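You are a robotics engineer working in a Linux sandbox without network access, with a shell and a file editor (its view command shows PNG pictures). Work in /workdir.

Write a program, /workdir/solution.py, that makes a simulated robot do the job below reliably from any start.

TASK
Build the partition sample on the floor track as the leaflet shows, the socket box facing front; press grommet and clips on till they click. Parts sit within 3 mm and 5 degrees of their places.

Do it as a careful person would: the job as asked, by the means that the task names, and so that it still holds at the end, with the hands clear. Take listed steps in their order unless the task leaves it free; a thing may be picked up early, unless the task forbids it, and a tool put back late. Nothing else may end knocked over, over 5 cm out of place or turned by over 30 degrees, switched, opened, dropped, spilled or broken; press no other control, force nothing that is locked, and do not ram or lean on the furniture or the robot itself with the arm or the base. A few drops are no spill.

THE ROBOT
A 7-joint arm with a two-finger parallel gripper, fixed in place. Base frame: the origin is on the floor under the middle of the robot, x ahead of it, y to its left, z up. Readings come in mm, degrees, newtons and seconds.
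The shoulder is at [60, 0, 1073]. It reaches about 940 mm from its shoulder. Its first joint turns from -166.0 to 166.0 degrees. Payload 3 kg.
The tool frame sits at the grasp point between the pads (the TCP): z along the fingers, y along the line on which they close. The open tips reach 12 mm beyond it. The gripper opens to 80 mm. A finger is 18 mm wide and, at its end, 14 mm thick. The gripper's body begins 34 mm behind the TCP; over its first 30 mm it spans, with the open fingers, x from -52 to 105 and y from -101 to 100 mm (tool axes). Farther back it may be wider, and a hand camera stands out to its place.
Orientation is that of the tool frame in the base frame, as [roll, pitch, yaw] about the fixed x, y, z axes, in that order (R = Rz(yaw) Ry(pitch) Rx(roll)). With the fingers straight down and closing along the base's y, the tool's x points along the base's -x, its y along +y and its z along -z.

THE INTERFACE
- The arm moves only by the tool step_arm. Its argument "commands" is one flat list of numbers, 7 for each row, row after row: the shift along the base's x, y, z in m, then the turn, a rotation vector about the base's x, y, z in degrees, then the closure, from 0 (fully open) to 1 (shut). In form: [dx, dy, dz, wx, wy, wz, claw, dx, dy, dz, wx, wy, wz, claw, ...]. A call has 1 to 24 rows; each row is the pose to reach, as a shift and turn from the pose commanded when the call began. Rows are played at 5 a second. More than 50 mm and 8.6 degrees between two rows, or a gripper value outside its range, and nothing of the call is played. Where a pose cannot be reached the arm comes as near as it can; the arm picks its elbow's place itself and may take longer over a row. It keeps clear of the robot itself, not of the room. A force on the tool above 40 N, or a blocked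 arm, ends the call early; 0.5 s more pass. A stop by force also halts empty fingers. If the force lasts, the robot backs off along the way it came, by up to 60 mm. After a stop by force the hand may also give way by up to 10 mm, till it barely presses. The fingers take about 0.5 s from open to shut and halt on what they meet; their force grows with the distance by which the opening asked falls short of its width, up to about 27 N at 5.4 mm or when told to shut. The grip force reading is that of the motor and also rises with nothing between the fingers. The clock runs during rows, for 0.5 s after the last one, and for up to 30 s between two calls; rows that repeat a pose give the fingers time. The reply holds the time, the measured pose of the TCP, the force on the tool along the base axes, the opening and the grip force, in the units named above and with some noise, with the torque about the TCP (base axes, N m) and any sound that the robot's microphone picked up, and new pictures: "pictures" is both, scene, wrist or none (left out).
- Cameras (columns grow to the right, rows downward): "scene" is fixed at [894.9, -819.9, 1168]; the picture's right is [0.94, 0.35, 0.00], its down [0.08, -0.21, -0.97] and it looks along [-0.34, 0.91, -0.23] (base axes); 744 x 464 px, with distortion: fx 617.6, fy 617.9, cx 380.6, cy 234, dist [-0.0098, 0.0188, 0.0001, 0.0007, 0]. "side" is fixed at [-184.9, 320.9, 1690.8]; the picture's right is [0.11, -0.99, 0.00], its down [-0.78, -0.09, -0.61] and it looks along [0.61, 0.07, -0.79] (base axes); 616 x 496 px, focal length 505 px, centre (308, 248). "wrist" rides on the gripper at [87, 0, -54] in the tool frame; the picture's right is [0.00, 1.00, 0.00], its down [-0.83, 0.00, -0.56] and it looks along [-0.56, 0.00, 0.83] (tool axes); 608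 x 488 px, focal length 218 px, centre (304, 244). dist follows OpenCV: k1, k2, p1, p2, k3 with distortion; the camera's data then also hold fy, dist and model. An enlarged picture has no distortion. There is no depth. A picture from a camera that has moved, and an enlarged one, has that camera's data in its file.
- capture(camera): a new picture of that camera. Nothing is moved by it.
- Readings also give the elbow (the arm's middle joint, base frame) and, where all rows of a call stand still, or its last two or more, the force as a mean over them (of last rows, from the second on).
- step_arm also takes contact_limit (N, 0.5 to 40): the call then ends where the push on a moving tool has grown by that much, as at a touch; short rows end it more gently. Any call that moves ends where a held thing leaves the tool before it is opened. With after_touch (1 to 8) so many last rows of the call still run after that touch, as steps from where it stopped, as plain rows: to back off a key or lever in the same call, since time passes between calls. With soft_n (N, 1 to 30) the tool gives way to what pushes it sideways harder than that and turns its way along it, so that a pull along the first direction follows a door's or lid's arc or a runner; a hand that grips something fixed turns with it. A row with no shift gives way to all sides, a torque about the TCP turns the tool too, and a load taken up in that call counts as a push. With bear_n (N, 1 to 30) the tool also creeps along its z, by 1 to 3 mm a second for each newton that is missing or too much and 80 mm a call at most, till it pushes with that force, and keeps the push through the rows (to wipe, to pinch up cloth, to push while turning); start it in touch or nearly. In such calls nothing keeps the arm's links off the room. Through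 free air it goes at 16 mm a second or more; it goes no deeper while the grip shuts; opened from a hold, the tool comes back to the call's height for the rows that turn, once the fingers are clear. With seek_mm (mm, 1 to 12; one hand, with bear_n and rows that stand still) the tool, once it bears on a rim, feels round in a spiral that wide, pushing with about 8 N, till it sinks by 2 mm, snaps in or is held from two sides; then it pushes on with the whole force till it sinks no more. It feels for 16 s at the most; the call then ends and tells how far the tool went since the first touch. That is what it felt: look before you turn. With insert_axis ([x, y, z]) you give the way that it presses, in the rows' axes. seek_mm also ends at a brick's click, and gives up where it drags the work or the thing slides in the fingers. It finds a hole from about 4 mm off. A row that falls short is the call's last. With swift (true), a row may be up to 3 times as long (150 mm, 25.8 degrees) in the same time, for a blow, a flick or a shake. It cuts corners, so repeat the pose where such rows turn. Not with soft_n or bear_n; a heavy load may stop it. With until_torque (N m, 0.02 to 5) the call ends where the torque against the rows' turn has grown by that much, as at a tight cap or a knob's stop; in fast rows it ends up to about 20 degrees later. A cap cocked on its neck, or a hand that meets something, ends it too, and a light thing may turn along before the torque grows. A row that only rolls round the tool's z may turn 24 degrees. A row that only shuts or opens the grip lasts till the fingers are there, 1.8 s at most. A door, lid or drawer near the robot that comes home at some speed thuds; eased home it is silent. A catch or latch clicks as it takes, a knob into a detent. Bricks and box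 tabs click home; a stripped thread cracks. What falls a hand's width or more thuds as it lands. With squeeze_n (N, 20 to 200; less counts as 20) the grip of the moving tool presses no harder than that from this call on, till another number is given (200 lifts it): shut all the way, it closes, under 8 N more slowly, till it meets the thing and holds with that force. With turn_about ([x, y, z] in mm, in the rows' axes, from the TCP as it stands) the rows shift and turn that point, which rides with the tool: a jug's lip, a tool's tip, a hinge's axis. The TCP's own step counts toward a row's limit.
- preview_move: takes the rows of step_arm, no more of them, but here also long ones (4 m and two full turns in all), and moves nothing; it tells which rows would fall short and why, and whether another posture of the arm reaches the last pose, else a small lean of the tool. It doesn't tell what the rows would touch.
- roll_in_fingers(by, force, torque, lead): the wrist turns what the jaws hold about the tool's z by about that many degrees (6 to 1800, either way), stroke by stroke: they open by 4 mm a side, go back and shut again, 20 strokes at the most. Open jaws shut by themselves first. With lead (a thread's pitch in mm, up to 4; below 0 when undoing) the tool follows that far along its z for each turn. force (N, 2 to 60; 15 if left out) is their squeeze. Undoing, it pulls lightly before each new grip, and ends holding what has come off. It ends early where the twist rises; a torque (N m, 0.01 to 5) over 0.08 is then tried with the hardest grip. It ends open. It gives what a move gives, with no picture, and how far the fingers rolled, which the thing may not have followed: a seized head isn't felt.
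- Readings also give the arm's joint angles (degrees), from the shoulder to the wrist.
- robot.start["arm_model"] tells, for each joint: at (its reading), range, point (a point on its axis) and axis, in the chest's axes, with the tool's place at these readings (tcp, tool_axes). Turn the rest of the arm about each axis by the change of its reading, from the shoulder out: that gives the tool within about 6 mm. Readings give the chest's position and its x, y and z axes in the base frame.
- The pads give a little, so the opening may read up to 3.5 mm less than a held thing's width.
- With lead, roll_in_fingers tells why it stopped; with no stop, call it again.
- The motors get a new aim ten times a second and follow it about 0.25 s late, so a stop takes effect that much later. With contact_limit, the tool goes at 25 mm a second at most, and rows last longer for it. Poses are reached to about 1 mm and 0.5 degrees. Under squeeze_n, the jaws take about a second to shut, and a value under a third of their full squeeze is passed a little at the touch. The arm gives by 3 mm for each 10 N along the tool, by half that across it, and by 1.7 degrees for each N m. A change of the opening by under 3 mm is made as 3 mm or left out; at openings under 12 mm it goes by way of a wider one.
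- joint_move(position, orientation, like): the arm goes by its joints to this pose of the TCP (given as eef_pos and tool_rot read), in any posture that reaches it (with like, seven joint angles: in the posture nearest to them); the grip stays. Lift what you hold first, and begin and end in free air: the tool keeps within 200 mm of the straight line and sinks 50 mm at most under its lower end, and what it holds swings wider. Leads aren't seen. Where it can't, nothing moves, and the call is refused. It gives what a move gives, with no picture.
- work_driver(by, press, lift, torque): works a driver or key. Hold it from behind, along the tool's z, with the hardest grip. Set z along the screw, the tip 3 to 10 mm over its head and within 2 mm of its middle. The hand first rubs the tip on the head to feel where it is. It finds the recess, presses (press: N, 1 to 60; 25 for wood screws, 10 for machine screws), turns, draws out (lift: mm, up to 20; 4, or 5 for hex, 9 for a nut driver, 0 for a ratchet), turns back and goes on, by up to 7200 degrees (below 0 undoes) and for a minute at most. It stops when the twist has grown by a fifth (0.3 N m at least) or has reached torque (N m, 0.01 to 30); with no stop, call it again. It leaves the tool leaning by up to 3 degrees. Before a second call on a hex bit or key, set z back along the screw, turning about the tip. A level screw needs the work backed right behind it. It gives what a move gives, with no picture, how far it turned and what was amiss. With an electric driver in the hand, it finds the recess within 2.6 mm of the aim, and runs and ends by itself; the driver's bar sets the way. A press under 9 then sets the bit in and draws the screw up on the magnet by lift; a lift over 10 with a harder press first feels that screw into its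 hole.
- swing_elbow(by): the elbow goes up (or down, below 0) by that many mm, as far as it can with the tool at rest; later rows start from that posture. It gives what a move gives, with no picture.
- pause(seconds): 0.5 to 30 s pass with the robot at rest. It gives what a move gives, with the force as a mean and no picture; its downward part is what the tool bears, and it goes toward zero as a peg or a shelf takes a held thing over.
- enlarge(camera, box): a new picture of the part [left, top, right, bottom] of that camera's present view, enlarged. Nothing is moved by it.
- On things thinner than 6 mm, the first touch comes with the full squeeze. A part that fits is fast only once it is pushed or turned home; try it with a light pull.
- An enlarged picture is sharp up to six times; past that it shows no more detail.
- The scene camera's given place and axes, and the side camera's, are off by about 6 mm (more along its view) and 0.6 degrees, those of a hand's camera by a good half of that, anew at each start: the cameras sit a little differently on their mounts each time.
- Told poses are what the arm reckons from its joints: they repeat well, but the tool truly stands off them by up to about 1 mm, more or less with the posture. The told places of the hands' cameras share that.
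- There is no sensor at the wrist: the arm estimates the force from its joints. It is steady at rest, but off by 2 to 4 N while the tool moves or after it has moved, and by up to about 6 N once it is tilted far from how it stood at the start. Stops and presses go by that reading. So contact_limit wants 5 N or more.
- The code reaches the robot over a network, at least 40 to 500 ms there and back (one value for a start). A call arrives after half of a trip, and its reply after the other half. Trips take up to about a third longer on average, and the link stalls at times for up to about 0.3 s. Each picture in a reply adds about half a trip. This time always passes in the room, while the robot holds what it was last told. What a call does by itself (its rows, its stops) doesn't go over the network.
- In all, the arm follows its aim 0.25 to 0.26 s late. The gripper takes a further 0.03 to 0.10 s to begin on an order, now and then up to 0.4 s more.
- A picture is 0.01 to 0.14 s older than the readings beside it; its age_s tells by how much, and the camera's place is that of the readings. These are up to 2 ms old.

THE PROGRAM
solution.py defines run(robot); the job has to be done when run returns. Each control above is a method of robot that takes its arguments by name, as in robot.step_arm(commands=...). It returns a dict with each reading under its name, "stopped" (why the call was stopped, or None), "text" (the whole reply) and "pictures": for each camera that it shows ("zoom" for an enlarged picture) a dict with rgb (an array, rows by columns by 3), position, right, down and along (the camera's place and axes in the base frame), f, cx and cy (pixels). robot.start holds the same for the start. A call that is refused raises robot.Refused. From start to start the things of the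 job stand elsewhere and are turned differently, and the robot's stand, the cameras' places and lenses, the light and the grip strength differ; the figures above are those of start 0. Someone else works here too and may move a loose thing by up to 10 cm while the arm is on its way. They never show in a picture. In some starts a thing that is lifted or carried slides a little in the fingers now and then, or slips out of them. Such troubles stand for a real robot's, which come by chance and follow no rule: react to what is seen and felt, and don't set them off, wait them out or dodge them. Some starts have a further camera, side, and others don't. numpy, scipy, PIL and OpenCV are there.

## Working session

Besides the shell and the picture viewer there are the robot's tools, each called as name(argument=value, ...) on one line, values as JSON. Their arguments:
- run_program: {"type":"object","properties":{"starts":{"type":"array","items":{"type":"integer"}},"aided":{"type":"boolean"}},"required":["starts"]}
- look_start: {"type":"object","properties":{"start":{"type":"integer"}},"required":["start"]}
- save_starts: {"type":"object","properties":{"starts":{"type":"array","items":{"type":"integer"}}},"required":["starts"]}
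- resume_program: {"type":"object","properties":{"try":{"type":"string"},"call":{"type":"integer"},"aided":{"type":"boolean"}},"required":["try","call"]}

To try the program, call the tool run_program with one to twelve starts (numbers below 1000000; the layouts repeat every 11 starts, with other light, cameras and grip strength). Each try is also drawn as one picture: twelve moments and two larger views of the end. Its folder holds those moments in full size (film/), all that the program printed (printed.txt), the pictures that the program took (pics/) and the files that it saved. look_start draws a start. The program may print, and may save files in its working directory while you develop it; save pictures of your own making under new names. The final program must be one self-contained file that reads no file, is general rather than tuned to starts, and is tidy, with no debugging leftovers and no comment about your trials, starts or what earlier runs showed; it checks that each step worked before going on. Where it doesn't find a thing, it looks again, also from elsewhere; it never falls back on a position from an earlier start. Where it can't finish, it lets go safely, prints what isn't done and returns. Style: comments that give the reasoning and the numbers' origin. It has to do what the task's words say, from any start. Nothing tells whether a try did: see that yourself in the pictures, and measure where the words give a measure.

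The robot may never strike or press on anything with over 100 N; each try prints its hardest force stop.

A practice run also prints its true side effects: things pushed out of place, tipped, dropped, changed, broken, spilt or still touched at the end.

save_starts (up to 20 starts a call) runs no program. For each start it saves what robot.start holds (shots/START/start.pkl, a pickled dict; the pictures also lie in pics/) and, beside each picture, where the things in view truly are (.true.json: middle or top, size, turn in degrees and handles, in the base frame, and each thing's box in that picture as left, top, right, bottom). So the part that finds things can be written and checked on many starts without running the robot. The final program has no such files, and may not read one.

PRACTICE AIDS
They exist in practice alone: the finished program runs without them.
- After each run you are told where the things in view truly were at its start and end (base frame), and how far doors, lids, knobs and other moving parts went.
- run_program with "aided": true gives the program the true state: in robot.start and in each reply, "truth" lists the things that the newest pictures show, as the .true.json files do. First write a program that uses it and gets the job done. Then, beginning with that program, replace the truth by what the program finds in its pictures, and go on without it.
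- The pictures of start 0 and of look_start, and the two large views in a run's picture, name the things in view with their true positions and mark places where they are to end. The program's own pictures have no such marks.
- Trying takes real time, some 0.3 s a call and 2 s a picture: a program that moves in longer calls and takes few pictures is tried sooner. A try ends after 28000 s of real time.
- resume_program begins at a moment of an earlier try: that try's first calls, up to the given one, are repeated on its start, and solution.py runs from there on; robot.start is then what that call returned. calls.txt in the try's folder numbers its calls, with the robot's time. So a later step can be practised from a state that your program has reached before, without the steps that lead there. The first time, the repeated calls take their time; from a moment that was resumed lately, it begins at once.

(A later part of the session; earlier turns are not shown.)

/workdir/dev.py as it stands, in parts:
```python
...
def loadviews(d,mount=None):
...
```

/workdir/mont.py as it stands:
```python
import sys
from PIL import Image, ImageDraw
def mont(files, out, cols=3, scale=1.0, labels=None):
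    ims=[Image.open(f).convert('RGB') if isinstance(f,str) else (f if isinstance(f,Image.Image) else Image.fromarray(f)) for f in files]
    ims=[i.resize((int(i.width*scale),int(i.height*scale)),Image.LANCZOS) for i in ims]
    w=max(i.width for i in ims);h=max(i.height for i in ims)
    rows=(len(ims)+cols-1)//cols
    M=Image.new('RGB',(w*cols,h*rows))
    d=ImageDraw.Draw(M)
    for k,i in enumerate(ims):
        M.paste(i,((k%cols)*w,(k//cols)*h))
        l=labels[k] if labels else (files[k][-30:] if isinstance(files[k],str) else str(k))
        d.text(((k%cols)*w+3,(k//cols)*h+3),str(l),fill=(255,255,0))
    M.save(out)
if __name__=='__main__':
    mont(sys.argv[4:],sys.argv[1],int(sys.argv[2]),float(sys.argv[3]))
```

run_program(starts=[49,50,51,52,53,54,55,56,57,58,59])

```text
start 49: the program ran to its end; ended at 1393 s after 873 calls; force stops 0; side effects: none; picture: runs/017_start49/film.png
truly, at the start (base frame, mm): steel stud middle [37.0, 671.0, 805.0], turned -46.0 degrees; steel stud middle [161.0, 581.0, 805.0], turned 130.0 degrees; steel stud middle [406.0, 714.0, 805.0], turned 47.0 degrees; wool slab middle [632.0, 119.0, 793.0], turned -66.0 degrees; blue socket box middle [800.0, 156.0, 782.0], turned 179.0 degrees; head track middle [307.0, 353.0, 757.0], turned 126.0 degrees; white conduit middle [668.0, 173.0, 793.0], turned -135.0 degrees; green plasterboard middle [257.0, 646.0, 815.0], turned -45.0 degrees; pink plasterboard middle [302.0, 691.0, 815.0], turned -45.0 degrees; black grommet middle [605.0, 221.0, 748.0], turned 1.0 degrees; orange clip middle [446.0, 163.0, 751.0], turned -138.0 degrees; orange clip middle [729.0, 35.0, 751.0], turned 140.0 degrees; leaflet middle [733.0, 549.0, 873.0], turned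 -32.0 degrees
truly, at the end (base frame, mm): steel stud middle [403.0, 489.0, 825.0], turned -45.0 degrees; steel stud middle [481.0, 410.0, 825.0], turned -45.0 degrees; steel stud middle [560.0, 331.0, 825.0], turned 135.0 degrees; wool slab middle [442.0, 450.0, 831.0], turned -45.0 degrees; blue socket box middle [521.0, 371.0, 820.0], turned -45.0 degrees; head track middle [482.0, 410.0, 882.0], turned -45.0 degrees; white conduit middle [521.0, 371.0, 895.0], turned -115.0 degrees; green plasterboard middle [457.0, 386.0, 825.0], turned -45.0 degrees; pink plasterboard middle [504.0, 434.0, 825.0], turned -45.0 degrees; black grommet middle [521.0, 370.0, 893.0], turned 81.0 degrees; orange clip middle [552.0, 339.0, 888.0], turned 135.0 degrees; orange clip middle [411.0, 480.0, 888.0], turned -45.0 degrees; leaflet middle [733.0, 549.0, 873.0], turned -32.0 degrees
wool: the arm was stopped on its way
left clip: the arm was stopped on its way
left clip: the arm was stopped on its way

start 50: the program ran to its end; ended at 1261 s after 732 calls; force stops 0; side effects: none; picture: runs/017_start50/film.png
truly, at the start (base frame, mm): steel stud middle [456.0, 574.0, 805.0], turned -169.0 degrees; steel stud middle [320.0, 753.0, 805.0], turned 19.0 degrees; steel stud middle [123.0, 633.0, 805.0], turned -23.0 degrees; wool slab middle [607.0, 370.0, 793.0], turned -121.0 degrees; blue socket box middle [698.0, 316.0, 782.0], turned 8.0 degrees; head track middle [288.0, 393.0, 757.0], turned -69.0 degrees; white conduit middle [597.0, 244.0, 793.0], turned -135.0 degrees; green plasterboard middle [186.0, 716.0, 815.0], turned -45.0 degrees; pink plasterboard middle [231.0, 762.0, 815.0], turned -45.0 degrees; black grommet middle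 [479.0, 180.0, 748.0], turned -46.0 degrees; orange clip middle [411.0, 231.0, 751.0], turned 12.0 degrees; orange clip middle [759.0, 200.0, 751.0], turned 178.0 degrees
truly, at the end (base frame, mm): steel stud middle [410.0, 482.0, 825.0], turned -45.0 degrees; steel stud middle [489.0, 403.0, 825.0], turned 135.0 degrees; steel stud middle [331.0, 560.0, 825.0], turned -45.0 degrees; wool slab middle [371.0, 519.0, 831.0], turned 135.0 degrees; blue socket box middle [450.0, 442.0, 820.0], turned -45.0 degrees; head track middle [410.0, 482.0, 882.0], turned -45.0 degrees; white conduit middle [449.0, 442.0, 895.0], turned 16.0 degrees; green plasterboard middle [387.0, 457.0, 825.0], turned -45.0 degrees; pink plasterboard middle [433.0, 505.0, 825.0], turned -45.0 degrees; black grommet middle [449.0, 442.0, 893.0], turned -12.0 degrees; orange clip middle [339.0, 552.0, 888.0], turned 135.0 degrees; orange clip middle [481.0, 411.0, 888.0], turned -45.0 degrees; leaflet middle [670.0, 638.0, 873.0], turned -42.0 degrees
socket box: the box is not where it was

start 51: the program ran to its end; ended at 1363 s after 701 calls; force stops 0; side effects: none; picture: runs/017_start51/film.png
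truly, at the start (base frame, mm): steel stud middle [748.0, 341.0, 805.0], turned -125.0 degrees; steel stud middle [436.0, 324.0, 805.0], turned 61.0 degrees; steel stud middle [283.0, 420.0, 805.0], turned -2.0 degrees; wool slab middle [628.0, 141.0, 793.0], turned -176.0 degrees; blue socket box middle [580.0, -168.0, 782.0], turned -60.0 degrees; head track middle [320.0, 88.0, 757.0], turned -108.0 degrees; white conduit middle [445.0, -200.0, 793.0], turned -180.0 degrees; green plasterboard middle [488.0, 425.0, 815.0], turned -90.0 degrees; pink plasterboard middle [552.0, 425.0, 815.0], turned -90.0 degrees; black grommet middle [489.0, -299.0, 748.0], turned 37.0 degrees; orange clip middle [287.0, -246.0, 751.0], turned 29.0 degrees; orange clip middle [635.0, -67.0, 751.0], turned -95.0 degrees
truly, at the end (base frame, mm): steel stud middle [480.0, -11.0, 825.0], turned 90.0 degrees; steel stud middle [480.0, 100.0, 825.0], turned -90.0 degrees; steel stud middle [480.0, 211.0, 825.0], turned -90.0 degrees; wool slab middle [479.0, 154.0, 831.0], turned 90.0 degrees; blue socket box middle [480.0, 44.0, 820.0], turned -89.0 degrees; head track middle [480.0, 100.0, 882.0], turned -90.0 degrees; white conduit middle [480.0, 44.0, 895.0], turned -145.0 degrees; green plasterboard middle [447.0, 101.0, 825.0], turned -90.0 degrees; pink plasterboard middle [513.0, 99.0, 825.0], turned -90.0 degrees; black grommet middle [480.0, 45.0, 893.0], turned 68.0 degrees; orange clip middle [480.0, 0.0, 888.0], turned -90.0 degrees; orange clip middle [480.0, 200.0, 888.0], turned 90.0 degrees; leaflet middle [814.0, 65.0, 873.0], turned -85.0 degrees
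left stud: the arm was stopped on its way
may be off its place: pink board

start 52: the program ran to its end; ended at 1128 s after 665 calls; force stops 0; side effects: none; picture: runs/017_start52/film.png
truly, at the start (base frame, mm): steel stud middle [61.0, 555.0, 805.0], turned 177.0 degrees; steel stud middle [104.0, 661.0, 805.0], turned -25.0 degrees; steel stud middle [296.0, 797.0, 805.0], turned -134.0 degrees; wool slab middle [676.0, 239.0, 793.0], turned 118.0 degrees; blue socket box middle [668.0, 410.0, 782.0], turned 139.0 degrees; head track middle [211.0, 455.0, 757.0], turned 161.0 degrees; white conduit middle [527.0, 315.0, 793.0], turned -135.0 degrees; green plasterboard middle [115.0, 787.0, 815.0], turned -45.0 degrees; pink plasterboard middle [161.0, 832.0, 815.0], turned -45.0 degrees; black grommet middle [430.0, 652.0, 748.0], turned -130.0 degrees; orange clip middle [525.0, 425.0, 751.0], turned -26.0 degrees; orange clip middle [575.0, 231.0, 751.0], turned 53.0 degrees
truly, at the end (base frame, mm): steel stud middle [340.0, 552.0, 825.0], turned -45.0 degrees; steel stud middle [261.0, 630.0, 825.0], turned -45.0 degrees; steel stud middle [418.0, 474.0, 825.0], turned 135.0 degrees; wool slab middle [301.0, 590.0, 831.0], turned 135.0 degrees; blue socket box middle [379.0, 513.0, 820.0], turned -45.0 degrees; head track middle [339.0, 553.0, 882.0], turned -45.0 degrees; white conduit middle [378.0, 513.0, 895.0], turned -76.0 degrees; green plasterboard middle [315.0, 528.0, 825.0], turned -45.0 degrees; pink plasterboard middle [362.0, 576.0, 825.0], turned -45.0 degrees; black grommet middle [379.0, 513.0, 893.0], turned -31.0 degrees; orange clip middle [268.0, 623.0, 888.0], turned -45.0 degrees; orange clip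 middle [410.0, 482.0, 888.0], turned 135.0 degrees; leaflet middle [608.0, 733.0, 873.0], turned -38.0 degrees
head track: the head track is not where it was
may be off its place: pink board

start 53: the program ran to its end; ended at 1244 s after 704 calls; force stops 0; side effects: none; picture: runs/017_start53/film.png
truly, at the start (base frame, mm): steel stud middle [233.0, 828.0, 805.0], turned 120.0 degrees; steel stud middle [308.0, 647.0, 805.0], turned -48.0 degrees; steel stud middle [196.0, 466.0, 805.0], turned -137.0 degrees; wool slab middle [731.0, 226.0, 793.0], turned 21.0 degrees; blue socket box middle [627.0, 318.0, 782.0], turned 41.0 degrees; head track middle [309.0, 286.0, 757.0], turned 126.0 degrees; white conduit middle [527.0, 244.0, 793.0], turned -135.0 degrees; green plasterboard middle [115.0, 716.0, 815.0], turned -45.0 degrees; pink plasterboard middle [160.0, 762.0, 815.0], turned -45.0 degrees; black grommet middle [413.0, 576.0, 748.0], turned -142.0 degrees; orange clip middle [478.0, 288.0, 751.0], turned 110.0 degrees; orange clip middle [504.0, 154.0, 751.0], turned 103.0 degrees
truly, at the end (base frame, mm): steel stud middle [418.0, 403.0, 825.0], turned 135.0 degrees; steel stud middle [261.0, 560.0, 825.0], turned -45.0 degrees; steel stud middle [340.0, 481.0, 825.0], turned -45.0 degrees; wool slab middle [301.0, 520.0, 831.0], turned 135.0 degrees; blue socket box middle [379.0, 443.0, 820.0], turned -45.0 degrees; head track middle [339.0, 481.0, 882.0], turned -45.0 degrees; white conduit middle [378.0, 443.0, 895.0], turned 134.0 degrees; green plasterboard middle [315.0, 458.0, 825.0], turned -45.0 degrees; pink plasterboard middle [362.0, 505.0, 825.0], turned -45.0 degrees; black grommet middle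 [378.0, 442.0, 893.0], turned 179.0 degrees; orange clip middle [410.0, 410.0, 888.0], turned 135.0 degrees; orange clip middle [268.0, 552.0, 888.0], turned -45.0 degrees; leaflet middle [571.0, 684.0, 873.0], turned -61.0 degrees

start 54: the program ran to its end; ended at 1296 s after 759 calls; force stops 0; side effects: none; picture: runs/017_start54/film.png
truly, at the start (base frame, mm): steel stud middle [81.0, 590.0, 805.0], turned -111.0 degrees; steel stud middle [222.0, 531.0, 805.0], turned -47.0 degrees; steel stud middle [48.0, 749.0, 805.0], turned -152.0 degrees; wool slab middle [590.0, 451.0, 793.0], turned 66.0 degrees; blue socket box middle [646.0, 365.0, 782.0], turned 10.0 degrees; head track middle [205.0, 435.0, 757.0], turned -49.0 degrees; white conduit middle [527.0, 315.0, 793.0], turned -135.0 degrees; green plasterboard middle [115.0, 787.0, 815.0], turned -45.0 degrees; pink plasterboard middle [160.0, 832.0, 815.0], turned -45.0 degrees; black grommet middle [422.0, 645.0, 748.0], turned -85.0 degrees; orange clip middle [384.0, 298.0, 751.0], turned 144.0 degrees; orange clip middle [593.0, 201.0, 751.0], turned -107.0 degrees
truly, at the end (base frame, mm): steel stud middle [339.0, 552.0, 825.0], turned -45.0 degrees; steel stud middle [418.0, 474.0, 825.0], turned 135.0 degrees; steel stud middle [261.0, 631.0, 825.0], turned -45.0 degrees; wool slab middle [301.0, 590.0, 831.0], turned 135.0 degrees; blue socket box middle [378.0, 512.0, 820.0], turned -45.0 degrees; head track middle [339.0, 552.0, 882.0], turned -45.0 degrees; white conduit middle [379.0, 512.0, 895.0], turned 104.0 degrees; green plasterboard middle [221.0, 493.0, 765.0], turned -51.0 degrees; pink plasterboard middle [160.0, 832.0, 815.0], turned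 -45.0 degrees; black grommet middle [379.0, 513.0, 893.0], turned -95.0 degrees; orange clip middle [384.0, 298.0, 751.0], turned 144.0 degrees; orange clip middle [593.0, 201.0, 751.0], turned -107.0 degrees
head track: the arm was stopped on its way
grommet: the grommet did not come away
green board: the green board does not go in
green board: the arm was stopped on its way
green board: the green board was not found
green board: the green board was not found
green board: the green board was not found
green board: the green board was not found
green board: the green board was not found
green board: the green board was not found
green board: the green board was not found
green board: the green board was not found
not done: green board
not done: pink board
not done: left clip
not done: right clip

start 55: the program ran to its end; ended at 1311 s after 777 calls; force stops 0; side effects: none; picture: runs/017_start55/film.png
truly, at the start (base frame, mm): steel stud middle [417.0, 690.0, 805.0], turned 171.0 degrees; steel stud middle [304.0, 725.0, 805.0], turned -120.0 degrees; steel stud middle [109.0, 526.0, 805.0], turned -143.0 degrees; wool slab middle [785.0, 283.0, 793.0], turned -178.0 degrees; blue socket box middle [700.0, 51.0, 782.0], turned 100.0 degrees; head track middle [248.0, 383.0, 757.0], turned -51.0 degrees; white conduit middle [598.0, 173.0, 793.0], turned -135.0 degrees; green plasterboard middle [186.0, 646.0, 815.0], turned -45.0 degrees; pink plasterboard middle [231.0, 691.0, 815.0], turned -45.0 degrees; black grommet middle [476.0, 179.0, 748.0], turned 158.0 degrees; orange clip middle [380.0, 161.0, 751.0], turned -118.0 degrees; orange clip middle [580.0, 382.0, 751.0], turned 36.0 degrees; leaflet middle [679.0, 575.0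, 873.0], turned -41.0 degrees
truly, at the end (base frame, mm): steel stud middle [410.0, 411.0, 825.0], turned -45.0 degrees; steel stud middle [332.0, 488.0, 825.0], turned -45.0 degrees; steel stud middle [489.0, 332.0, 825.0], turned 135.0 degrees; wool slab middle [371.0, 449.0, 831.0], turned -45.0 degrees; blue socket box middle [450.0, 371.0, 820.0], turned -45.0 degrees; head track middle [411.0, 410.0, 882.0], turned -45.0 degrees; white conduit middle [450.0, 371.0, 895.0], turned -50.0 degrees; green plasterboard middle [386.0, 387.0, 825.0], turned -45.0 degrees; pink plasterboard middle [433.0, 434.0, 825.0], turned -45.0 degrees; black grommet middle [450.0, 371.0, 893.0], turned -147.0 degrees; orange clip middle [482.0, 339.0, 888.0], turned -45.0 degrees; orange clip middle [340.0, 481.0, 888.0], turned -45.0 degrees; leaflet middle [679.0, 575.0, 873.0], turned -41.0 degrees
socket box: the arm was stopped on its way
right clip: the clip is not where it was

start 56: the program ran to its end; ended at 1274 s after 759 calls; force stops 0; side effects: none; picture: runs/017_start56/film.png
truly, at the start (base frame, mm): steel stud middle [178.0, 718.0, 805.0], turned 51.0 degrees; steel stud middle [-43.0, 335.0, 805.0], turned 140.0 degrees; steel stud middle [-165.0, 360.0, 805.0], turned 151.0 degrees; wool slab middle [496.0, 398.0, 793.0], turned 157.0 degrees; blue socket box middle [636.0, 641.0, 782.0], turned 130.0 degrees; head track middle [174.0, 387.0, 757.0], turned -7.0 degrees; white conduit middle [550.0, 495.0, 793.0], turned -90.0 degrees; green plasterboard middle [-75.0, 538.0, 815.0], turned 0.0 degrees; pink plasterboard middle [-75.0, 602.0, 815.0], turned 0.0 degrees; black grommet middle [484.0, 503.0, 748.0],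 turned -71.0 degrees; orange clip middle [431.0, 682.0, 751.0], turned -115.0 degrees; orange clip middle [366.0, 379.0, 751.0], turned 138.0 degrees
truly, at the end (base frame, mm): steel stud middle [140.0, 531.0, 825.0], turned 0.0 degrees; steel stud middle [361.0, 530.0, 825.0], turned 180.0 degrees; steel stud middle [250.0, 530.0, 825.0], turned 0.0 degrees; wool slab middle [196.0, 531.0, 831.0], turned 0.0 degrees; blue socket box middle [305.0, 530.0, 820.0], turned 0.0 degrees; head track middle [250.0, 530.0, 882.0], turned 0.0 degrees; white conduit middle [305.0, 531.0, 895.0], turned 142.0 degrees; green plasterboard middle [250.0, 497.0, 825.0], turned 0.0 degrees; pink plasterboard middle [250.0, 563.0, 825.0], turned 0.0 degrees; black grommet middle [305.0, 530.0, 893.0], turned -47.0 degrees; orange clip middle [350.0, 530.0, 888.0], turned 0.0 degrees; orange clip middle [150.0, 530.0, 888.0], turned 0.0 degrees; leaflet middle [225.0, 876.0, 873.0], turned 0.0 degrees

start 57: the program ran to its end; ended at 1586 s after 857 calls; force stops 0; side effects: none; picture: runs/017_start57/film.png
truly, at the start (base frame, mm): steel stud middle [696.0, -361.0, 805.0], turned -143.0 degrees; steel stud middle [659.0, -46.0, 805.0], turned -177.0 degrees; steel stud middle [938.0, -216.0, 805.0], turned -103.0 degrees; wool slab middle [436.0, -560.0, 793.0], turned 157.0 degrees; blue socket box middle [484.0, -656.0, 782.0], turned 90.0 degrees; head track middle [468.0, -193.0, 757.0], turned 29.0 degrees; white conduit middle [315.0, -527.0, 793.0], turned 135.0 degrees; green plasterboard middle [787.0, -115.0, 815.0], turned -135.0 degrees; pink plasterboard middle [832.0, -161.0, 815.0], turned -135.0 degrees; orange clip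 middle [215.0, -467.0, 751.0], turned 138.0 degrees; orange clip middle [255.0, -623.0, 751.0], turned -85.0 degrees
truly, at the end (base frame, mm): steel stud middle [551.0, -340.0, 825.0], turned -135.0 degrees; steel stud middle [631.0, -261.0, 825.0], turned -135.0 degrees; steel stud middle [473.0, -418.0, 825.0], turned 45.0 degrees; wool slab middle [591.0, -301.0, 831.0], turned -135.0 degrees; blue socket box middle [512.0, -378.0, 820.0], turned -135.0 degrees; head track middle [552.0, -339.0, 882.0], turned -135.0 degrees; white conduit middle [513.0, -378.0, 895.0], turned 34.0 degrees; green plasterboard middle [528.0, -315.0, 825.0], turned -135.0 degrees; pink plasterboard middle [576.0, -362.0, 825.0], turned -135.0 degrees; black grommet middle [513.0, -378.0, 893.0], turned -166.0 degrees; orange clip middle [481.0, -410.0, 888.0], turned -135.0 degrees; orange clip middle [623.0, -269.0, 888.0], turned -135.0 degrees; leaflet middle [792.0, -535.0, 873.0], turned -148.0 degrees
right stud: the right stud does not go in
right stud: something near the stud has been moved
head track: the arm was stopped on its way

start 58: the program ran to its end; ended at 1061 s after 652 calls; force stops 0; side effects: none; picture: runs/017_start58/film.png
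truly, at the start (base frame, mm): steel stud middle [-12.0, 651.0, 805.0], turned -159.0 degrees; steel stud middle [134.0, 697.0, 805.0], turned 126.0 degrees; steel stud middle [293.0, 820.0, 805.0], turned 70.0 degrees; wool slab middle [679.0, 452.0, 793.0], turned -129.0 degrees; blue socket box middle [764.0, 410.0, 782.0], turned 126.0 degrees; head track middle [269.0, 340.0, 757.0], turned -41.0 degrees; white conduit middle [597.0, 244.0, 793.0], turned -135.0 degrees; green plasterboard middle [186.0, 716.0, 815.0], turned -45.0 degrees; pink plasterboard middle [231.0, 762.0, 815.0], turned -45.0 degrees; black grommet middle [381.0, 355.0, 748.0], turned 91.0 degrees; orange clip middle [566.0, 356.0, 751.0], turned -25.0 degrees; orange clip middle [468.0, 289.0, 751.0], turned -101.0 degrees
truly, at the end (base frame, mm): steel stud middle [331.0, 559.0, 825.0], turned -45.0 degrees; steel stud middle [489.0, 402.0, 825.0], turned 135.0 degrees; steel stud middle [410.0, 480.0, 825.0], turned -45.0 degrees; wool slab middle [371.0, 518.0, 831.0], turned -45.0 degrees; blue socket box middle [449.0, 441.0, 820.0], turned -46.0 degrees; head track middle [410.0, 480.0, 882.0], turned -45.0 degrees; white conduit middle [449.0, 442.0, 895.0], turned -17.0 degrees; green plasterboard middle [386.0, 457.0, 825.0], turned -45.0 degrees; pink plasterboard middle [433.0, 505.0, 825.0], turned -45.0 degrees; black grommet middle [449.0, 441.0, 893.0], turned 180.0 degrees; orange clip middle [339.0, 551.0, 888.0], turned -44.0 degrees; orange clip middle [481.0, 410.0, 888.0], turned -44.0 degrees; leaflet middle [665.0, 716.0, 873.0], turned -44.0 degrees

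start 59: the program ran to its end; ended at 1886 s after 941 calls; force stops 0; side effects: none; picture: runs/017_start59/film.png
truly, at the start (base frame, mm): steel stud middle [600.0, 575.0, 805.0], turned 28.0 degrees; steel stud middle [118.0, 673.0, 805.0], turned -134.0 degrees; steel stud middle [240.0, 649.0, 805.0], turned -128.0 degrees; wool slab middle [556.0, 701.0, 793.0], turned 70.0 degrees; blue socket box middle [767.0, 286.0, 782.0], turned -94.0 degrees; head track middle [344.0, 491.0, 757.0], turned -59.0 degrees; white conduit middle [668.0, 315.0, 793.0], turned -135.0 degrees; green plasterboard middle [257.0, 787.0, 815.0], turned -45.0 degrees; pink plasterboard middle [302.0, 832.0, 815.0], turned -45.0 degrees; black grommet middle [553.0, 244.0, 748.0], turned 158.0 degrees; orange clip middle [504.0, 322.0, 751.0], turned -90.0 degrees; orange clip middle [472.0, 231.0, 751.0], turned -133.0 degrees
truly, at the end (base frame, mm): steel stud middle [559.0, 474.0, 825.0], turned 135.0 degrees; steel stud middle [402.0, 630.0, 825.0], turned -45.0 degrees; steel stud middle [481.0, 552.0, 825.0], turned -45.0 degrees; wool slab middle [442.0, 592.0, 831.0], turned -45.0 degrees; blue socket box middle [520.0, 513.0, 820.0], turned -45.0 degrees; head track middle [480.0, 552.0, 882.0], turned -45.0 degrees; white conduit middle [519.0, 512.0, 895.0], turned 0.0 degrees; green plasterboard middle [457.0, 528.0, 825.0], turned -45.0 degrees; pink plasterboard middle [504.0, 575.0, 825.0], turned -45.0 degrees; black grommet middle [519.0, 513.0, 893.0], turned -138.0 degrees; orange clip middle [409.0, 623.0, 888.0], turned -45.0 degrees; orange clip middle [191.0, 584.0, 784.0], turned -108.0 degrees
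socket box: the box did not come away
right clip: the arm was stopped on its way
right clip: the clip was not found
right clip: the clip was not found
right clip: the clip was not found
right clip: the clip was not found
right clip: the clip was not found
right clip: the clip was not found
right clip: the clip was not found
right clip: the clip was not found
right clip: the clip was not found
not done: right clip
```

```bash
cd /workdir; cp solution.py good_017.py; cat log.sh; for n in 49 51 54 55 57 59; do echo "== $n"; grep -n -B3 -A2 "TROUBLE" runs/017_start$n/trace.txt | grep -v "was not found\|hunt\|^--" | cut -c1-210 | head -42; done
```

```text
#!/bin/bash
cat runs/$1/trace.txt | grep -v "^travel\|^reply {'stopped': None" | sed 's/np.float64(\([0-9.]\{3,4\}\)[0-9]*)/\1/g; s/: the force on the tool changed by as much.*as far along as the tool got//; s/Agreement(share=\(0.[0-9][0-9]\)[0-9]*, count=\([0-9]*\), offered=\([0-9]*\))/A(\1 \2\/\3)/g; s/  */ /g' | cut -c1-${2:-170}
== 49
141-hold wool [-0.5   0.25 -0.36 -0.08  0.43  0.06] 0.87 135 39 45.9
142-reply {'stopped': 'stopped in row 9: the held thing left the tool; the commanded pose is now the measured one', 'heard': 'thud', 'stopped in row 9': 'the held thing left the tool; the commanded pose is now 
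143-travel 9 31 1 room 25 [ 29.1   9.5 -18.4 114.    3.7  57.4  75. ]
144:TROUBLE the arm was stopped on its way stopped in row 9: the held thing left the tool; the commanded pose is now the measured one
145-travel 0 14 0 room 25 [16.7 33.3 -7.4 70.1  3.6 96.7 -2. ]
146-travel 0 12 0 room 25 [  9.8   2.5  -2.6 116.6  -0.3  60.9 -64.4]
334-hold clip [-0.12 -0.28 -0.14  0.24 -0.14  0.12] 0.94 129 105 21.3
335-reply {'stopped': 'stopped in row 5: the held thing left the tool; the commanded pose is now the measured one', 'stopped in row 5': 'the held thing left the tool; the commanded pose is now the measured one'
336-travel 10 17 3 room 25 [  4.1  14.7   0.1 128.8   0.1  36.9 -71.2]
337:TROUBLE the arm was stopped on its way stopped in row 5: the held thing left the tool; the commanded pose is now the measured one
338-travel 0 13 0 room 25 [10.2 23.6 -7.3 85.2  2.5 91.2 -1.5]
339-travel 0 12 0 room 25 [  4.8  -4.6  -5.4 125.1  -0.5  59.7 -64.5]
363-hold clip [ 0.07  0.52 -0.16  0.07  0.28  0.04] 0.95 187 117 3.1
364-reply {'stopped': 'stopped in row 20: the held thing left the tool; the commanded pose is now the measured one', 'heard': 'thud', 'stopped in row 20': 'the held thing left the tool; the commanded pose is no
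365-travel 9 32 8 room 25 [  86.8   36.1    6.1   81.4   -3.8   98.8 -122.2]
366:TROUBLE the arm was stopped on its way stopped in row 20: the held thing left the tool; the commanded pose is now the measured one
367-travel 0 21 0 room 25 [ 97.3  26.4 -12.8  81.3   5.1  92.9  -3.3]
368-travel 0 12 0 room 25 [ 90.7  -2.9  -8.1 123.2  -0.4  59.4 -64.4]
== 51
98-hold stud [-0.3   0.35  0.11 -0.04 -0.15  0.36] 0.86 425 19 48.1
99-reply {'stopped': 'stopped in row 13: the held thing left the tool; the commanded pose is now the measured one', 'heard': 'thud', 'stopped in row 13': 'the held thing left the tool; the commanded pose is now
100-travel 7 15 5 room 25 [ 48.2 -12.4   3.6 139.5   1.3  52.9 -99.3]
101:TROUBLE the arm was stopped on its way stopped in row 13: the held thing left the tool; the commanded pose is now the measured one
102-travel 0 17 0 room 25 [ 45.1   7.6   7.3 107.8  -0.9  84.4   0.8]
103-travel 0 12 0 room 25 [ 43.9 -19.    2.  140.2   0.7  59.  -66.6]
== 54
199-hold head track [ 0.45 -0.67  0.16 -0.25  0.01 -0.02] 0.92 154 53 53.2
200-reply {'stopped': 'stopped in row 4: the held thing left the tool; the commanded pose is now the measured one', 'stopped in row 4': 'the held thing left the tool; the commanded pose is now the measured one'
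201-travel 7 4 0 room 25 [ 44.1   9.8  26.8 143.3 -16.7  31.7 -45.7]
202:TROUBLE the arm was stopped on its way stopped in row 4: the held thing left the tool; the commanded pose is now the measured one
203-reply {'out of reach, approached as far as the arm can': 'row 1'}
204-travel 0 11 0 room 25 [ 45.3   8.8  27.7 107.3  -3.4  84.9   3. ]
237-confirm grommet [ 0.28  0.02  0.26  0.44 -0.19 -0.01] Agreement(share=0.9095363920555959, count=258, offered=258) 0.91 65
238-grip grommet 35 33.8 22.6 [ 0.2 -0.9  0.8] off [ 0.04 -0.24  0.13  0.05 -0.17  0.03]
239-reply {'stopped': 'stopped in row 6: the held thing left the tool; the commanded pose is now the measured one', 'stopped in row 6': 'the held thing left the tool; the commanded pose is now the measured one'
240:TROUBLE the grommet did not come away stopped in row 6: the held thing left the tool; the commanded pose is now the measured one
241-travel 0 7 0 room 25 [46.2 26.3 18.1 84.7 -8.3 70.1  4.5]
242-reply {'out of reach, approached as far as the arm can': 'row 1'}
355-down green board aim [-1.8  0. ] height 22.5 stopped in row 8: the force on the tool changed by as much as was asked; the commanded pose now lies on the row's line, as far along as the tool got [ 0.5  1.2 -
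356-hold green board [-0.11  0.5   1.69 -0.23  0.58 -0.22] 0.95 194 103 12.2
357-heights 20.411669517351072 20.940928564727 21.470187612102922
358:TROUBLE the green board does not go in None
359-hold green board [-0.11  0.05 -0.02 -0.04  0.22 -0.09] 0.93 193 104 12.2
360-reply {'stopped': 'stopped in row 8: the held thing left the tool; the commanded pose is now the measured one', 'stopped in row 8': 'the held thing left the tool; the commanded pose is now the measured one'
361-travel 4 12 10 room 25 [ 69.6  17.3   0.4  87.8  -0.2  76.6 -65.1]
362:TROUBLE the arm was stopped on its way stopped in row 8: the held thing left the tool; the commanded pose is now the measured one
363-travel 0 12 0 room 25 [74.  25.4 -5.2 82.2  2.  82.5 -1.2]
364-travel 0 11 0 room 25 [ 64.2  13.2   1.7 102.5  -0.5  64.4 -63.8]
371-travel 0 17 0 room 25 [ 53.   38.3  -8.8  55.1  -9.7 100.2 -49.9]
372-travel 0 17 0 room 25 [ 44.3  -6.8 -19.6 118.8  -2.6  67.7  30.9]
375-travel 0 18 0 room 25 [68.4 25.2  2.  82.5 -0.8 82.   0.3]
376-travel 0 11 0 room 25 [ 57.8  13.1   8.6 102.8  -2.4  64.2 -62.5]
385-travel 0 17 0 room 25 [ 39.2  -7.  -14.7 119.3  -1.6  67.2  30.3]
389-travel 0 18 0 room 25 [64.1 25.3  7.4 82.6 -3.  82.3  2. ]
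390-travel 0 11 0 room 25 [ 52.8  13.6  14.2 102.4  -3.9  64.5 -61.8]
402-travel 0 17 0 room 25 [ 35.6  -6.8 -11.4 119.1  -1.4  67.7  29.9]
406-travel 0 18 0 room 25 [61.5 25.6 10.7 82.4 -4.4 82.5  2.9]
407-travel 0 11 0 room 25 [ 49.5  13.8  17.7 102.4  -4.7  64.8 -61.4]
422-travel 0 18 0 room 25 [58.8 25.9 14.2 82.4 -6.  82.6  3.6]
423-travel 0 11 0 room 25 [ 46.3  13.9  21.2 102.7  -5.5  64.1 -60.2]
439-travel 0 18 0 room 25 [70.7 25.4 -0.9 82.1  0.4 82.6  0. ]
440-travel 0 11 0 room 25 [ 60.3  13.1   5.9 102.8  -1.4  64.  -63.2]
450-travel 0 17 0 room 25 [ 40.6  -6.8 -16.1 119.   -1.9  67.6  30.4]
454-travel 0 18 0 room 25 [66.2 25.3  4.7 82.4 -1.9 82.5  1. ]
455-travel 0 11 0 room 25 [ 55.1  13.4  11.5 102.4  -2.7  64.3 -62.5]
473-travel 0 18 0 room 25 [62.1 25.6  9.9 82.2 -4.  82.5  2.4]
474-travel 0 11 0 room 25 [ 50.3  13.6  16.7 102.7  -4.1  64.2 -61.6]
491-cpu 246.59736162
== 55
172-hold box [-0.16  0.23 -0.11  0.01  0.13  0.04] 0.90 177 46 46.2
173-reply {'stopped': 'stopped in row 15: the held thing left the tool; the commanded pose is now the measured one', 'heard': 'thud', 'stopped in row 15': 'the held thing left the tool; the commanded pose is no
174-travel 7 33 0 room 25 [ 29.7  15.9 -17.1 111.3   2.5  53.3  44.1]
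175:TROUBLE the arm was stopped on its way stopped in row 15: the held thing left the tool; the commanded pose is now the measured one
176-travel 0 10 0 room 25 [ 18.2  39.9  -8.4  59.1   4.5 101.4  -2.2]
177-travel 0 12 0 room 25 [ 11.    6.4  -2.3 111.4   0.4  62.4 -64.9]
399-travel 0 13 2 room 25 [  31.7  -14.2  -10.   159.3    8.1   41.4 -136. ]
400-confirm clip [ 0.25  0.39 -0.66  0.11  0.01  0.09] Agreement(share=0.9349026062169276, count=169, offered=169) 0.94 119
401-confirm clip [-0.09 -1.68 -0.92 -2.75 -0.13 -0.09] Agreement(share=0.16735114191233857, count=160, offered=160) 0.12 120
402:TROUBLE the clip is not where it was None
403-travel 0 21 0 room 25 [ 20.3  -8.7   6.5 127.2   0.6  81.7  -0.8]
404-travel 0 11 0 room 25 [ 27.5 -38.6  -7.5 155.3  -5.3  62.9 -62.9]
== 57
190-down right stud aim [-1.8  0. ] height 15.3 stopped in row 10: the force on the tool changed by as much as was asked; the commanded pose now lies on the row's line, as far along as the tool got [-1.1  0.4  
191-hold stud [-0.06 -0.1  -0.28 -0.45 -0.43  0.13] 0.70 238 51 34.8
192-heights 15.11715320088328 15.357553067331896 15.566744389149349
193:TROUBLE the right stud does not go in None
194-hold stud [ 0.08  0.13  0.03  0.13 -0.08 -0.28] 0.72 236 52 34.8
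195-travel 2 34 9 room 25 [ -23.3   66.7   17.7   50.4  -19.3   35.9 -173.5]
201-plan right stud cost 19.1 35 16.0 [  0.   -23.27 125.78]
202-travel 0 3 0 room 25 [ -24.9   61.5   19.8   54.   -19.7   41.5 -178.4]
203-review stud Agreement(share=0.3369609368463805, count=161, offered=161) 0.304365301643329 [56]
204:TROUBLE something near the stud has been moved None
205-travel 0 29 0 room 25 [-8.8 44.2 -8.7 59.   7.1 67.1 -3. ]
206-travel 0 5 0 room 25 [-13.2  45.9  -5.5  55.6   7.2  69.  -20.1]
285-hold head track [ 0.04  0.04 -0.25 -0.02 -0.25  0.36] 0.97 86 84 53.3
286-reply {'stopped': 'stopped in row 4: the held thing left the tool; the commanded pose is now the measured one', 'stopped in row 4': 'the held thing left the tool; the commanded pose is now the measured one'
287-travel 7 26 0 room 24 [-29.6   8.7   4.6 144.7 -10.1  30.  -45.1]
288:TROUBLE the arm was stopped on its way stopped in row 4: the held thing left the tool; the commanded pose is now the measured one
289-travel 0 11 0 room 25 [-28.2   7.    2.8 108.5  -0.3  84.6   0.2]
290-travel 0 12 0 room 25 [-27.4 -20.3  -3.7 141.5  -1.4  58.5 -64.9]
== 59
219-confirm box [ 0.43  0.28 -0.16  0.03 -0.63 -0.14] Agreement(share=0.8389814508327862, count=207, offered=207) 0.86 53
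220-grip box 47.0 46.2 30.3 [-0.3  1.  -0.7] off [ 0.59 -0.14 -0.42  0.13  0.22  0.24]
221-reply {'stopped': 'stopped in row 6: the held thing left the tool; the commanded pose is now the measured one', 'stopped in row 6': 'the held thing left the tool; the commanded pose is now the measured one'
222:TROUBLE the box did not come away stopped in row 6: the held thing left the tool; the commanded pose is now the measured one
223-travel 0 12 0 room 25 [ 32.3  31.3 -14.   76.1   7.8  73.3  -3.9]
224-travel 0 11 0 room 25 [ 21.6  37.5  -4.4  65.2   2.5  77.3 -64.6]
441-hold clip [-0.25 -0.27 -0.19 -0.15 -0.1   0.03] 0.95 128 129 10.7
442-reply {'stopped': 'stopped in row 18: the held thing left the tool; the commanded pose is now the measured one', 'heard': 'thud', 'stopped in row 18': 'the held thing left the tool; the commanded pose is no
443-travel 13 36 13 room 25 [ 84.2  14.9  -9.3  99.9   6.   66.6 -76. ]
444:TROUBLE the arm was stopped on its way stopped in row 18: the held thing left the tool; the commanded pose is now the measured one
445-travel 0 13 0 room 25 [ 85.1  44.7 -15.3  51.9   9.3 104.4  -3.7]
446-travel 0 12 0 room 25 [ 82.9   8.5 -10.6 108.9   1.8  62.7 -66. ]
466-travel 0 24 0 room 25 [ 80.8  44.1  -7.   51.9   4.3 104.1  -1.9]
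467-travel 0 12 0 room 25 [ 72.2   8.4   0.6 108.9  -0.3  62.6 -63.9]
486-travel 0 24 0 room 25 [ 74.9  44.6   4.1  51.   -2.4 104.7   1.2]
487-travel 0 12 0 room 25 [ 64.6   8.5   8.7 109.   -1.7  62.4 -63. ]
506-travel 0 24 0 room 25 [ 72.5  44.1   8.7  52.1  -5.5 104.    2.4]
507-travel 0 12 0 room 25 [ 55.8   9.3  17.9 108.2  -3.   63.4 -62.5]
526-travel 0 24 0 room 25 [ 69.   45.2  15.4  51.   -9.5 105.    4. ]
527-reply {'out of reach, approached as far as the arm can': 'row 1'}
548-travel 0 24 0 room 25 [ 65.9  46.4  22.   50.2 -13.7 105.9   5.7]
549-reply {'out of reach, approached as far as the arm can': 'row 1'}
571-travel 0 24 0 room 25 [ 69.3  44.7  14.7  51.7  -9.  104.3   4. ]
572-travel 0 12 0 room 25 [ 52.3   9.1  21.7 108.8  -4.3  62.9 -61.2]
591-travel 0 24 0 room 25 [ 66.5  45.1  20.   52.1 -12.3 104.4   5.5]
592-reply {'out of reach, approached as far as the arm can': 'row 1'}
614-travel 0 24 0 room 25 [ 72.7  44.2   8.2  51.8  -5.1 104.2   2.5]
615-travel 0 12 0 room 25 [ 59.4   8.6  14.2 108.9  -2.7  62.5 -62.8]
634-cpu 385.577203314
```

```bash
cd /workdir; ./log.sh 017_start54 220 | grep -v "^hunt\|^inspect" | sed -n '/===== green/,/TROUBLE/p' | head -70; ./log.sh 017_start54 220 | grep "^offset\|MEASURED"
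```

```text
===== green board
plan green board cost 3.2 12.5 9.5 [ 0. -0. 136.5]
confirm green board [-0.09 0.56 0.69 0.2 -0.19 -0.02] A(0.97 246/291) 0.54 84
confirm green board [-0.46 -0.36 0.75 -0.12 0.35 -0.04] A(0.98 227/272) 0.55 85
grip green board 12.5 12.2 37.8 [0.4 0.6 1.2] off [ 0.37 -0.29 -0.09 0.18 -0.1 -0.3 ]
hold green board [-0.03 -0.96 -0.21 0.87 0.16 0.19] 0.98 193 86 12.2
base [ 0.33 0.2 -0.05 -0.02 -0.01 -0. ] A(0.76 298/611) [87]
hold green board [-0.12 0.22 0.38 -0.11 0.12 -0.05] 0.91 192 88 12.2
base [ 0.3 0.15 -0.21 -0.04 -0.01 0.01] A(0.81 420/1224) [87, 88]
reply {'stopped': "stopped in row 8"}
down green board aim [0. 0.] height 20.9 stopped in row 8 [-2.9 -0.4 -1.5] [ 0.02 -0.18 0.06] 12.2 1
hold green board [-0.09 0.13 1.18 0.04 0.81 -0.11] 0.88 93 89 12.2
heights 17.321050328585955 19.677859286535522 22.03466824448508
hold green board [ 0.13 -0.67 -1.9 0.29 -1.19 0.13] 0.76 196 90 12.2
base [ 0.3 0.18 -0.11 -0.03 -0.01 0.01] A(0.81 418/1225) [87, 90]
reply {'stopped': "stopped in row 9"}
down green board aim [0. 0.] height 21.6 stopped in row 9 [-0.8 0.6 -0.9] [ 0.01 -0.02 -0.06] 12.2 1
hold green board [-0.08 0.57 1.14 -0.15 0.4 -0.18] 0.95 194 91 12.2
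heights 19.797314705889818 20.533662843694646 21.270010981499464
hold green board [-0. -0.36 -0.35 0.04 -0.05 0.07] 0.79 193 92 12.2
base [ 0.26 0.15 -0.29 -0.04 -0.01 0.02] A(0.79 418/1224) [87, 92]
reply {'stopped': "stopped in row 9"}
down green board aim [0.9 0. ] height 20.7 stopped in row 9 [-0.1 0.3 -1.4] [-0.17 -0.03 -0.01] 12.2 1
hold green board [-0.06 0.27 0.26 0.04 0.44 -0.02] 0.97 194 93 12.2
heights 19.40113962703964 20.59333173634998 21.785523845660332
hold green board [ 0.04 -0.22 -0.55 -0.1 -0.68 0.12] 0.72 194 94 12.2
base [ 0.29 0.19 -0.07 -0.03 -0.01 0.01] A(0.81 419/1224) [87, 94]
reply {'stopped': "stopped in row 9"}
down green board aim [-0.9 0. ] height 20.8 stopped in row 9 [-0.2 -1.3 -1.6] [0.19 0. 0. ] 12.2 1
hold green board [ 0.07 0. -1.09 0.09 -0.67 0.05] 0.94 173 95 12.2
heights 20.544260249676483 22.042752160579166 23.54124407148186
hold green board [ 0.01 0.42 1.5 -0.15 0.96 -0.19] 0.82 192 96 12.2
base [ 0.3 0.13 -0.29 -0.04 -0.01 0.01] A(0.80 420/1224) [87, 96]
reply {'stopped': "stopped in row 10"}
down green board aim [0. 0.9] height 20.8 stopped in row 10 [-1.8 0.1 -2.6] [-0.13 -0.37 0.06] 12.2 1
hold green board [-0.06 0.02 -0.22 -0. 0.47 0.06] 0.90 69 97 12.2
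heights 19.686633079226283 21.06305024624165 22.439467413257013
hold green board [ 0. 0.13 -0.09 0.09 -0.17 0.03] 0.79 193 98 12.2
base [ 0.32 0.09 -0.46 -0.05 -0. 0.01] A(0.77 418/1224) [87, 98]
reply {'stopped': "stopped in row 9"}
down green board aim [ 0. -0.9] height 21.4 stopped in row 9 [ 0. -0.8 -0.4] [ 0.02 -0.03 0.05] 12.2 1
hold green board [-0.03 -0.21 0.93 0.1 0.4 -0.13] 0.90 190 99 12.2
heights 18.568059357128163 20.489862848423243 22.411666339718316
hold green board [ 0.13 -0.41 -1.37 0.07 -1.18 0.22] 0.74 194 100 12.2
base [ 0.33 0.12 -0.35 -0.05 -0.01 0.01] A(0.80 419/1224) [87, 100]
reply {'stopped': "stopped in row 9"}
down green board aim [1.8 0. ] height 21.7 stopped in row 9 [-0.9 0. -2. ] [-0.01 -0.02 0.08] 12.2 1
hold green board [-0.06 0.52 0.67 0.02 0.32 -0.22] 0.96 194 101 12.2
heights 20.34570206456769 21.176516166466048 22.007330268364402
hold green board [-0.04 -0.6 -1.57 0.11 -1.02 0.25] 0.72 193 102 12.2
base [ 0.3 0.16 -0.22 -0.04 -0.01 0.01] A(0.80 419/1225) [87, 102]
reply {'stopped': "stopped in row 8"}
down green board aim [-1.8 0. ] height 22.5 stopped in row 8 [ 0.5 1.2 -1. ] [-0.13 0.14 -0.01] 12.2 1
hold green board [-0.11 0.5 1.69 -0.23 0.58 -0.22] 0.95 194 103 12.2
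heights 20.411669517351072 20.940928564727 21.470187612102922
TROUBLE the green board does not go in None
offset left stud [-0.29 0.64 0.1 ] 0.13250631067040586
offset middle stud [-0.14 -0.44 -0.06] 0.24886351571292575
offset right stud [ 0.1 -0.58 0.29] 0.2712788073080832
offset wool [1.03 0.08 0.47] 0.5317586063965701
offset socket box [-0.42 0.06 0.1 ] 0.45844684627496385
offset head track [-0.65 0.49 0.46] 0.2518309190731779
offset grommet [-0.81 0.59 0.35] 0.12895131691297418
offset conduit [-0.24 0.96 -0.21] 0.7033249739259075
```

```bash
cd /workdir; ./log.sh 017_start57 220 | grep -v "^hunt\|^inspect" | sed -n '/===== right stud/,/===== wool/p' | head -90
```

```text
===== right stud
plan right stud cost 8.7 35 16.0 [ -0. -23.27 125.78]
confirm stud [ 0.34 -1.14 0.28 0.05 -0.37 -0.32] A(0.73 165/165) 0.78 32
confirm stud [-0.09 -0.14 -0.44 -0.04 0. 0.18] A(0.80 189/189) 0.86 33
grip stud 35 34.8 32.4 [ 1.1 -0.4 0.9] off [-0.51 -0.33 -0.39 0.15 -0.2 0.29]
hold stud [ 0.73 -1.33 -0.88 -0.67 0. 0.15] 0.68 229 34 34.8
base [ 0.28 0.95 -0.16 -0.02 -0.02 0.03] A(0.74 269/531) [35]
hold stud [-1.73 -0.14 2.52 0.44 0.77 0.51] 0.68 232 36 34.8
 SLID [ 0.22 0.76 0.72 0.07 0.32 -0.17] 0.69
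 SLID [-0.76 -0.2 1.48 -0.37 -3.63 -0.35] 0.69
base [ 0.21 0.97 -0.37 -0.04 -0. 0.01] A(0.72 574/970) [35, 36]
reply {'stopped': "stopped in row 9"}
down right stud aim [0. 0.] height 19.4 stopped in row 9 [-0.4 0.9 -0.5] [-0.13 0. -0.04] 34.8 0
hold stud [-0.24 -0.06 -0.06 -0.1 0.64 -0.28] 0.72 237 37 34.8
heights 19.26395161086964 19.718099513475178 20.129336925576425
hold stud [-0.14 -0.04 -0.46 0.11 0.04 0.11] 0.70 237 38 34.8
base [ 0.2 0.85 -0.26 -0.05 -0.03 -0.03] A(0.70 556/947) [35, 38]
reply {'stopped': "stopped in row 9"}
down right stud aim [0. 0.] height 18.7 stopped in row 9 [-0.5 0.6 -0.3] [-0.26 0.13 -0.11] 34.8 0
hold stud [-0.04 0.22 0.13 -0.06 -0.22 -0.39] 0.74 235 39 34.8
heights 18.511737544516592 18.57859418889049 18.639894401757203
hold stud [-0.11 -0.27 -0. -0.16 0.01 0.17] 0.72 239 40 34.8
base [ 0.1 0.93 -0.33 -0.03 -0.03 0.01] A(0.72 557/947) [35, 40]
reply {'stopped': "stopped in row 9"}
down right stud aim [0.9 0. ] height 17.9 stopped in row 9 [-0.7 0.7 0.1] [-0.17 0.19 0. ] 34.8 0
hold stud [ 0.12 0.06 0.38 -0.24 -0.12 -0.06] 0.72 238 41 34.8
heights 17.564462189752504 17.64421128067552 17.723515416833706
hold stud [-0.06 -0.03 -0.51 0.31 0. -0.14] 0.76 239 42 34.8
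base [ 0.2 0.94 -0.33 -0.04 -0.02 -0. ] A(0.71 561/945) [35, 42]
reply {'stopped': "stopped in row 9"}
down right stud aim [-0.9 0. ] height 17.6 stopped in row 9 [0.4 0.2 0.5] [-0.06 0.05 -0.01] 34.8 0
hold stud [-0.52 0.18 0. -0.09 -0.15 -0.18] 0.70 237 43 34.8
heights 17.101385900659807 17.331771502609765 17.506440307103286
hold stud [ 0.29 0.07 -0.01 0.31 0.02 -0.1 ] 0.71 235 44 34.8
base [ 0.23 0.88 -0.27 -0.04 -0.02 -0.01] A(0.72 559/942) [35, 44]
reply {'stopped': "stopped in row 9"}
down right stud aim [0. 0.9] height 16.7 stopped in row 9 [-0.2 0.8 -0.5] [ 0.01 -0.04 0.14] 34.8 0
hold stud [-0.01 -0. -0.02 -0.01 -0.24 -0.52] 0.73 236 45 34.8
heights 16.44902128768038 16.651829614883056 16.826913210711233
hold stud [-0.32 -0.17 0.03 -0.16 0.1 0.15] 0.73 239 46 34.8
base [ 0.18 0.85 -0.29 -0.05 -0.03 -0.01] A(0.72 565/941) [35, 46]
reply {'stopped': "stopped in row 10"}
down right stud aim [ 0. -0.9] height 16.2 stopped in row 10 [-0.5 0.8 0.7] [-0.13 0.12 -0.03] 34.8 0
hold stud [ 0.39 0.35 -0.04 0.08 -0.4 -0.54] 0.69 231 47 34.8
heights 16.217091651212684 16.46275822017065 16.680357785432133
hold stud [ 0.69 -0.13 -0.8 -0.43 0.02 0.94] 0.71 233 48 34.8
base [ 0.1 0.9 -0.32 -0.04 -0.03 -0.01] A(0.68 559/942) [35, 48]
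reply {'stopped': "stopped in row 10"}
down right stud aim [1.8 0. ] height 16.6 stopped in row 10 [-0.2 1.9 -0.3] [-0.28 0.24 0.2 ] 34.8 0
hold stud [-0.29 -0.69 0.15 -0.58 -0.31 0.28] 0.70 241 49 34.8
heights 16.16156667705235 16.3506381183173 16.505887470589922
hold stud [-0.42 0.4 0.14 0.47 0.19 -0.48] 0.70 238 50 34.8
base [ 0.29 0.87 -0.19 -0.05 -0.03 -0.01] A(0.71 572/946) [35, 50]
reply {'stopped': "stopped in row 10"}
down right stud aim [-1.8 0. ] height 15.3 stopped in row 10 [-1.1 0.4 1.5] [ 0.01 -0.1 -0.18] 34.8 0
hold stud [-0.06 -0.1 -0.28 -0.45 -0.43 0.13] 0.70 238 51 34.8
heights 15.11715320088328 15.357553067331896 15.566744389149349
TROUBLE the right stud does not go in None
hold stud [ 0.08 0.13 0.03 0.13 -0.08 -0.28] 0.72 236 52 34.8
hold stud [-0.91 -0.23 1.9 0.36 0.01 0.63] 0.72 210 53 34.8
set down [-0.11 0.21 -0.95 0.06 0. 0.39] None [1. 1. 0.1]
lies [-2.6 2.35 0.04 0.03 0. 4.52]
confirm stud [-0.05 -0.05 0.04 0.9 0.03 -0.19] A(0.47 135/135) 0.51 55
===== right stud
plan right stud cost 19.1 35 16.0 [ 0. -23.27 125.78]
review stud A(0.33 161/161) 0.304365301643329 [56]
TROUBLE something near the stud has been moved None
found stud [ 954.96 -216.38 805.43] -98.35428565870497 [-0. -0. 1.]
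===== right stud
plan right stud cost 16.1 35 22.0 [ -0. -21.4 119.42]
confirm stud [ 0.75 -0.98 -0.47 0.04 -0.37 -0.02] A(0.81 134/134) 0.85 61
confirm stud [-0.4 0.46 -0.72 0.12 0.11 -0.09] A(0.83 145/145) 0.88 62
grip stud 35 35.0 32.8 [ 2.7 -0.2 -0.5] off [ 0.02 -0.45 0.26 -0.1 0.05 0.01]
hold stud [-1.1 -1.05 0.55 -0.53 -0.16 0.02] 0.72 193 63 35.0
base [ 0.27 1.15 -0.48 -0.04 -0.01 -0. ] A(0.74 322/504) [64]
hold stud [-0.36 0.81 0.84 0.53 0.05 -0.4 ] 0.67 193 65 35.0
base [ 0.28 1.03 -0.35 -0.06 -0.05 -0.02] A(0.71 624/902) [64, 65]
down right stud aim [0. 0.] height -1.7 None [-0.3 1.1 1. ] [-0.37 -0.12 -0.05] 35.0 0
hold stud [ 1. -0.36 -0.26 -0.53 0.46 0.71] 0.84 153 66 35.0
heights -0.7435168676354635 -0.516155151480787 -0.2842538145825053
base [ 0.14 0.95 -0.48 0. 0.02 -0.03] A(0.79 408/452) [67]
 right stud [ 0.07 0.03 -0.59 -0.12 0.05 -0.06] A(0.96 91/134)
offset right stud [ 0.12 0.16 -0.59] 0.13678711825409998
===== wool
```

```bash
cd /workdir; cat > t29.py <<'E'
from dev import *
V=loadviews(sys.argv[1]); ims=[V[int(k)-1].rgb for k in sys.argv[2:]]
while len(ims)%2: ims.append(ims[0]*0)
ims=[cv2.resize(i,(760,610)) for i in ims]
cv2.imwrite('v/a.png',cv2.cvtColor(np.vstack([np.hstack(ims[k:k+2]) for k in range(0,len(ims),2)]),cv2.COLOR_RGB2BGR))
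E
python3 t29.py 017_start54 86 87 88 91; grep -n "" runs/017_start54/calls.txt | sed -n '1,3p'; grep -c "" runs/017_start54/calls.txt; grep -n "enlarge" runs/017_start54/calls.txt | sed -n '86,90p' | cut -c1-200
```

```text
1:1 2.5 s step_arm
2:2 3.6 s pause
3:3 3.6 s enlarge
759
437:437 672.8 s enlarge
441:441 681.0 s enlarge
446:446 686.7 s enlarge
454:454 699.3 s enlarge
458:458 705.1 s enlarge
```

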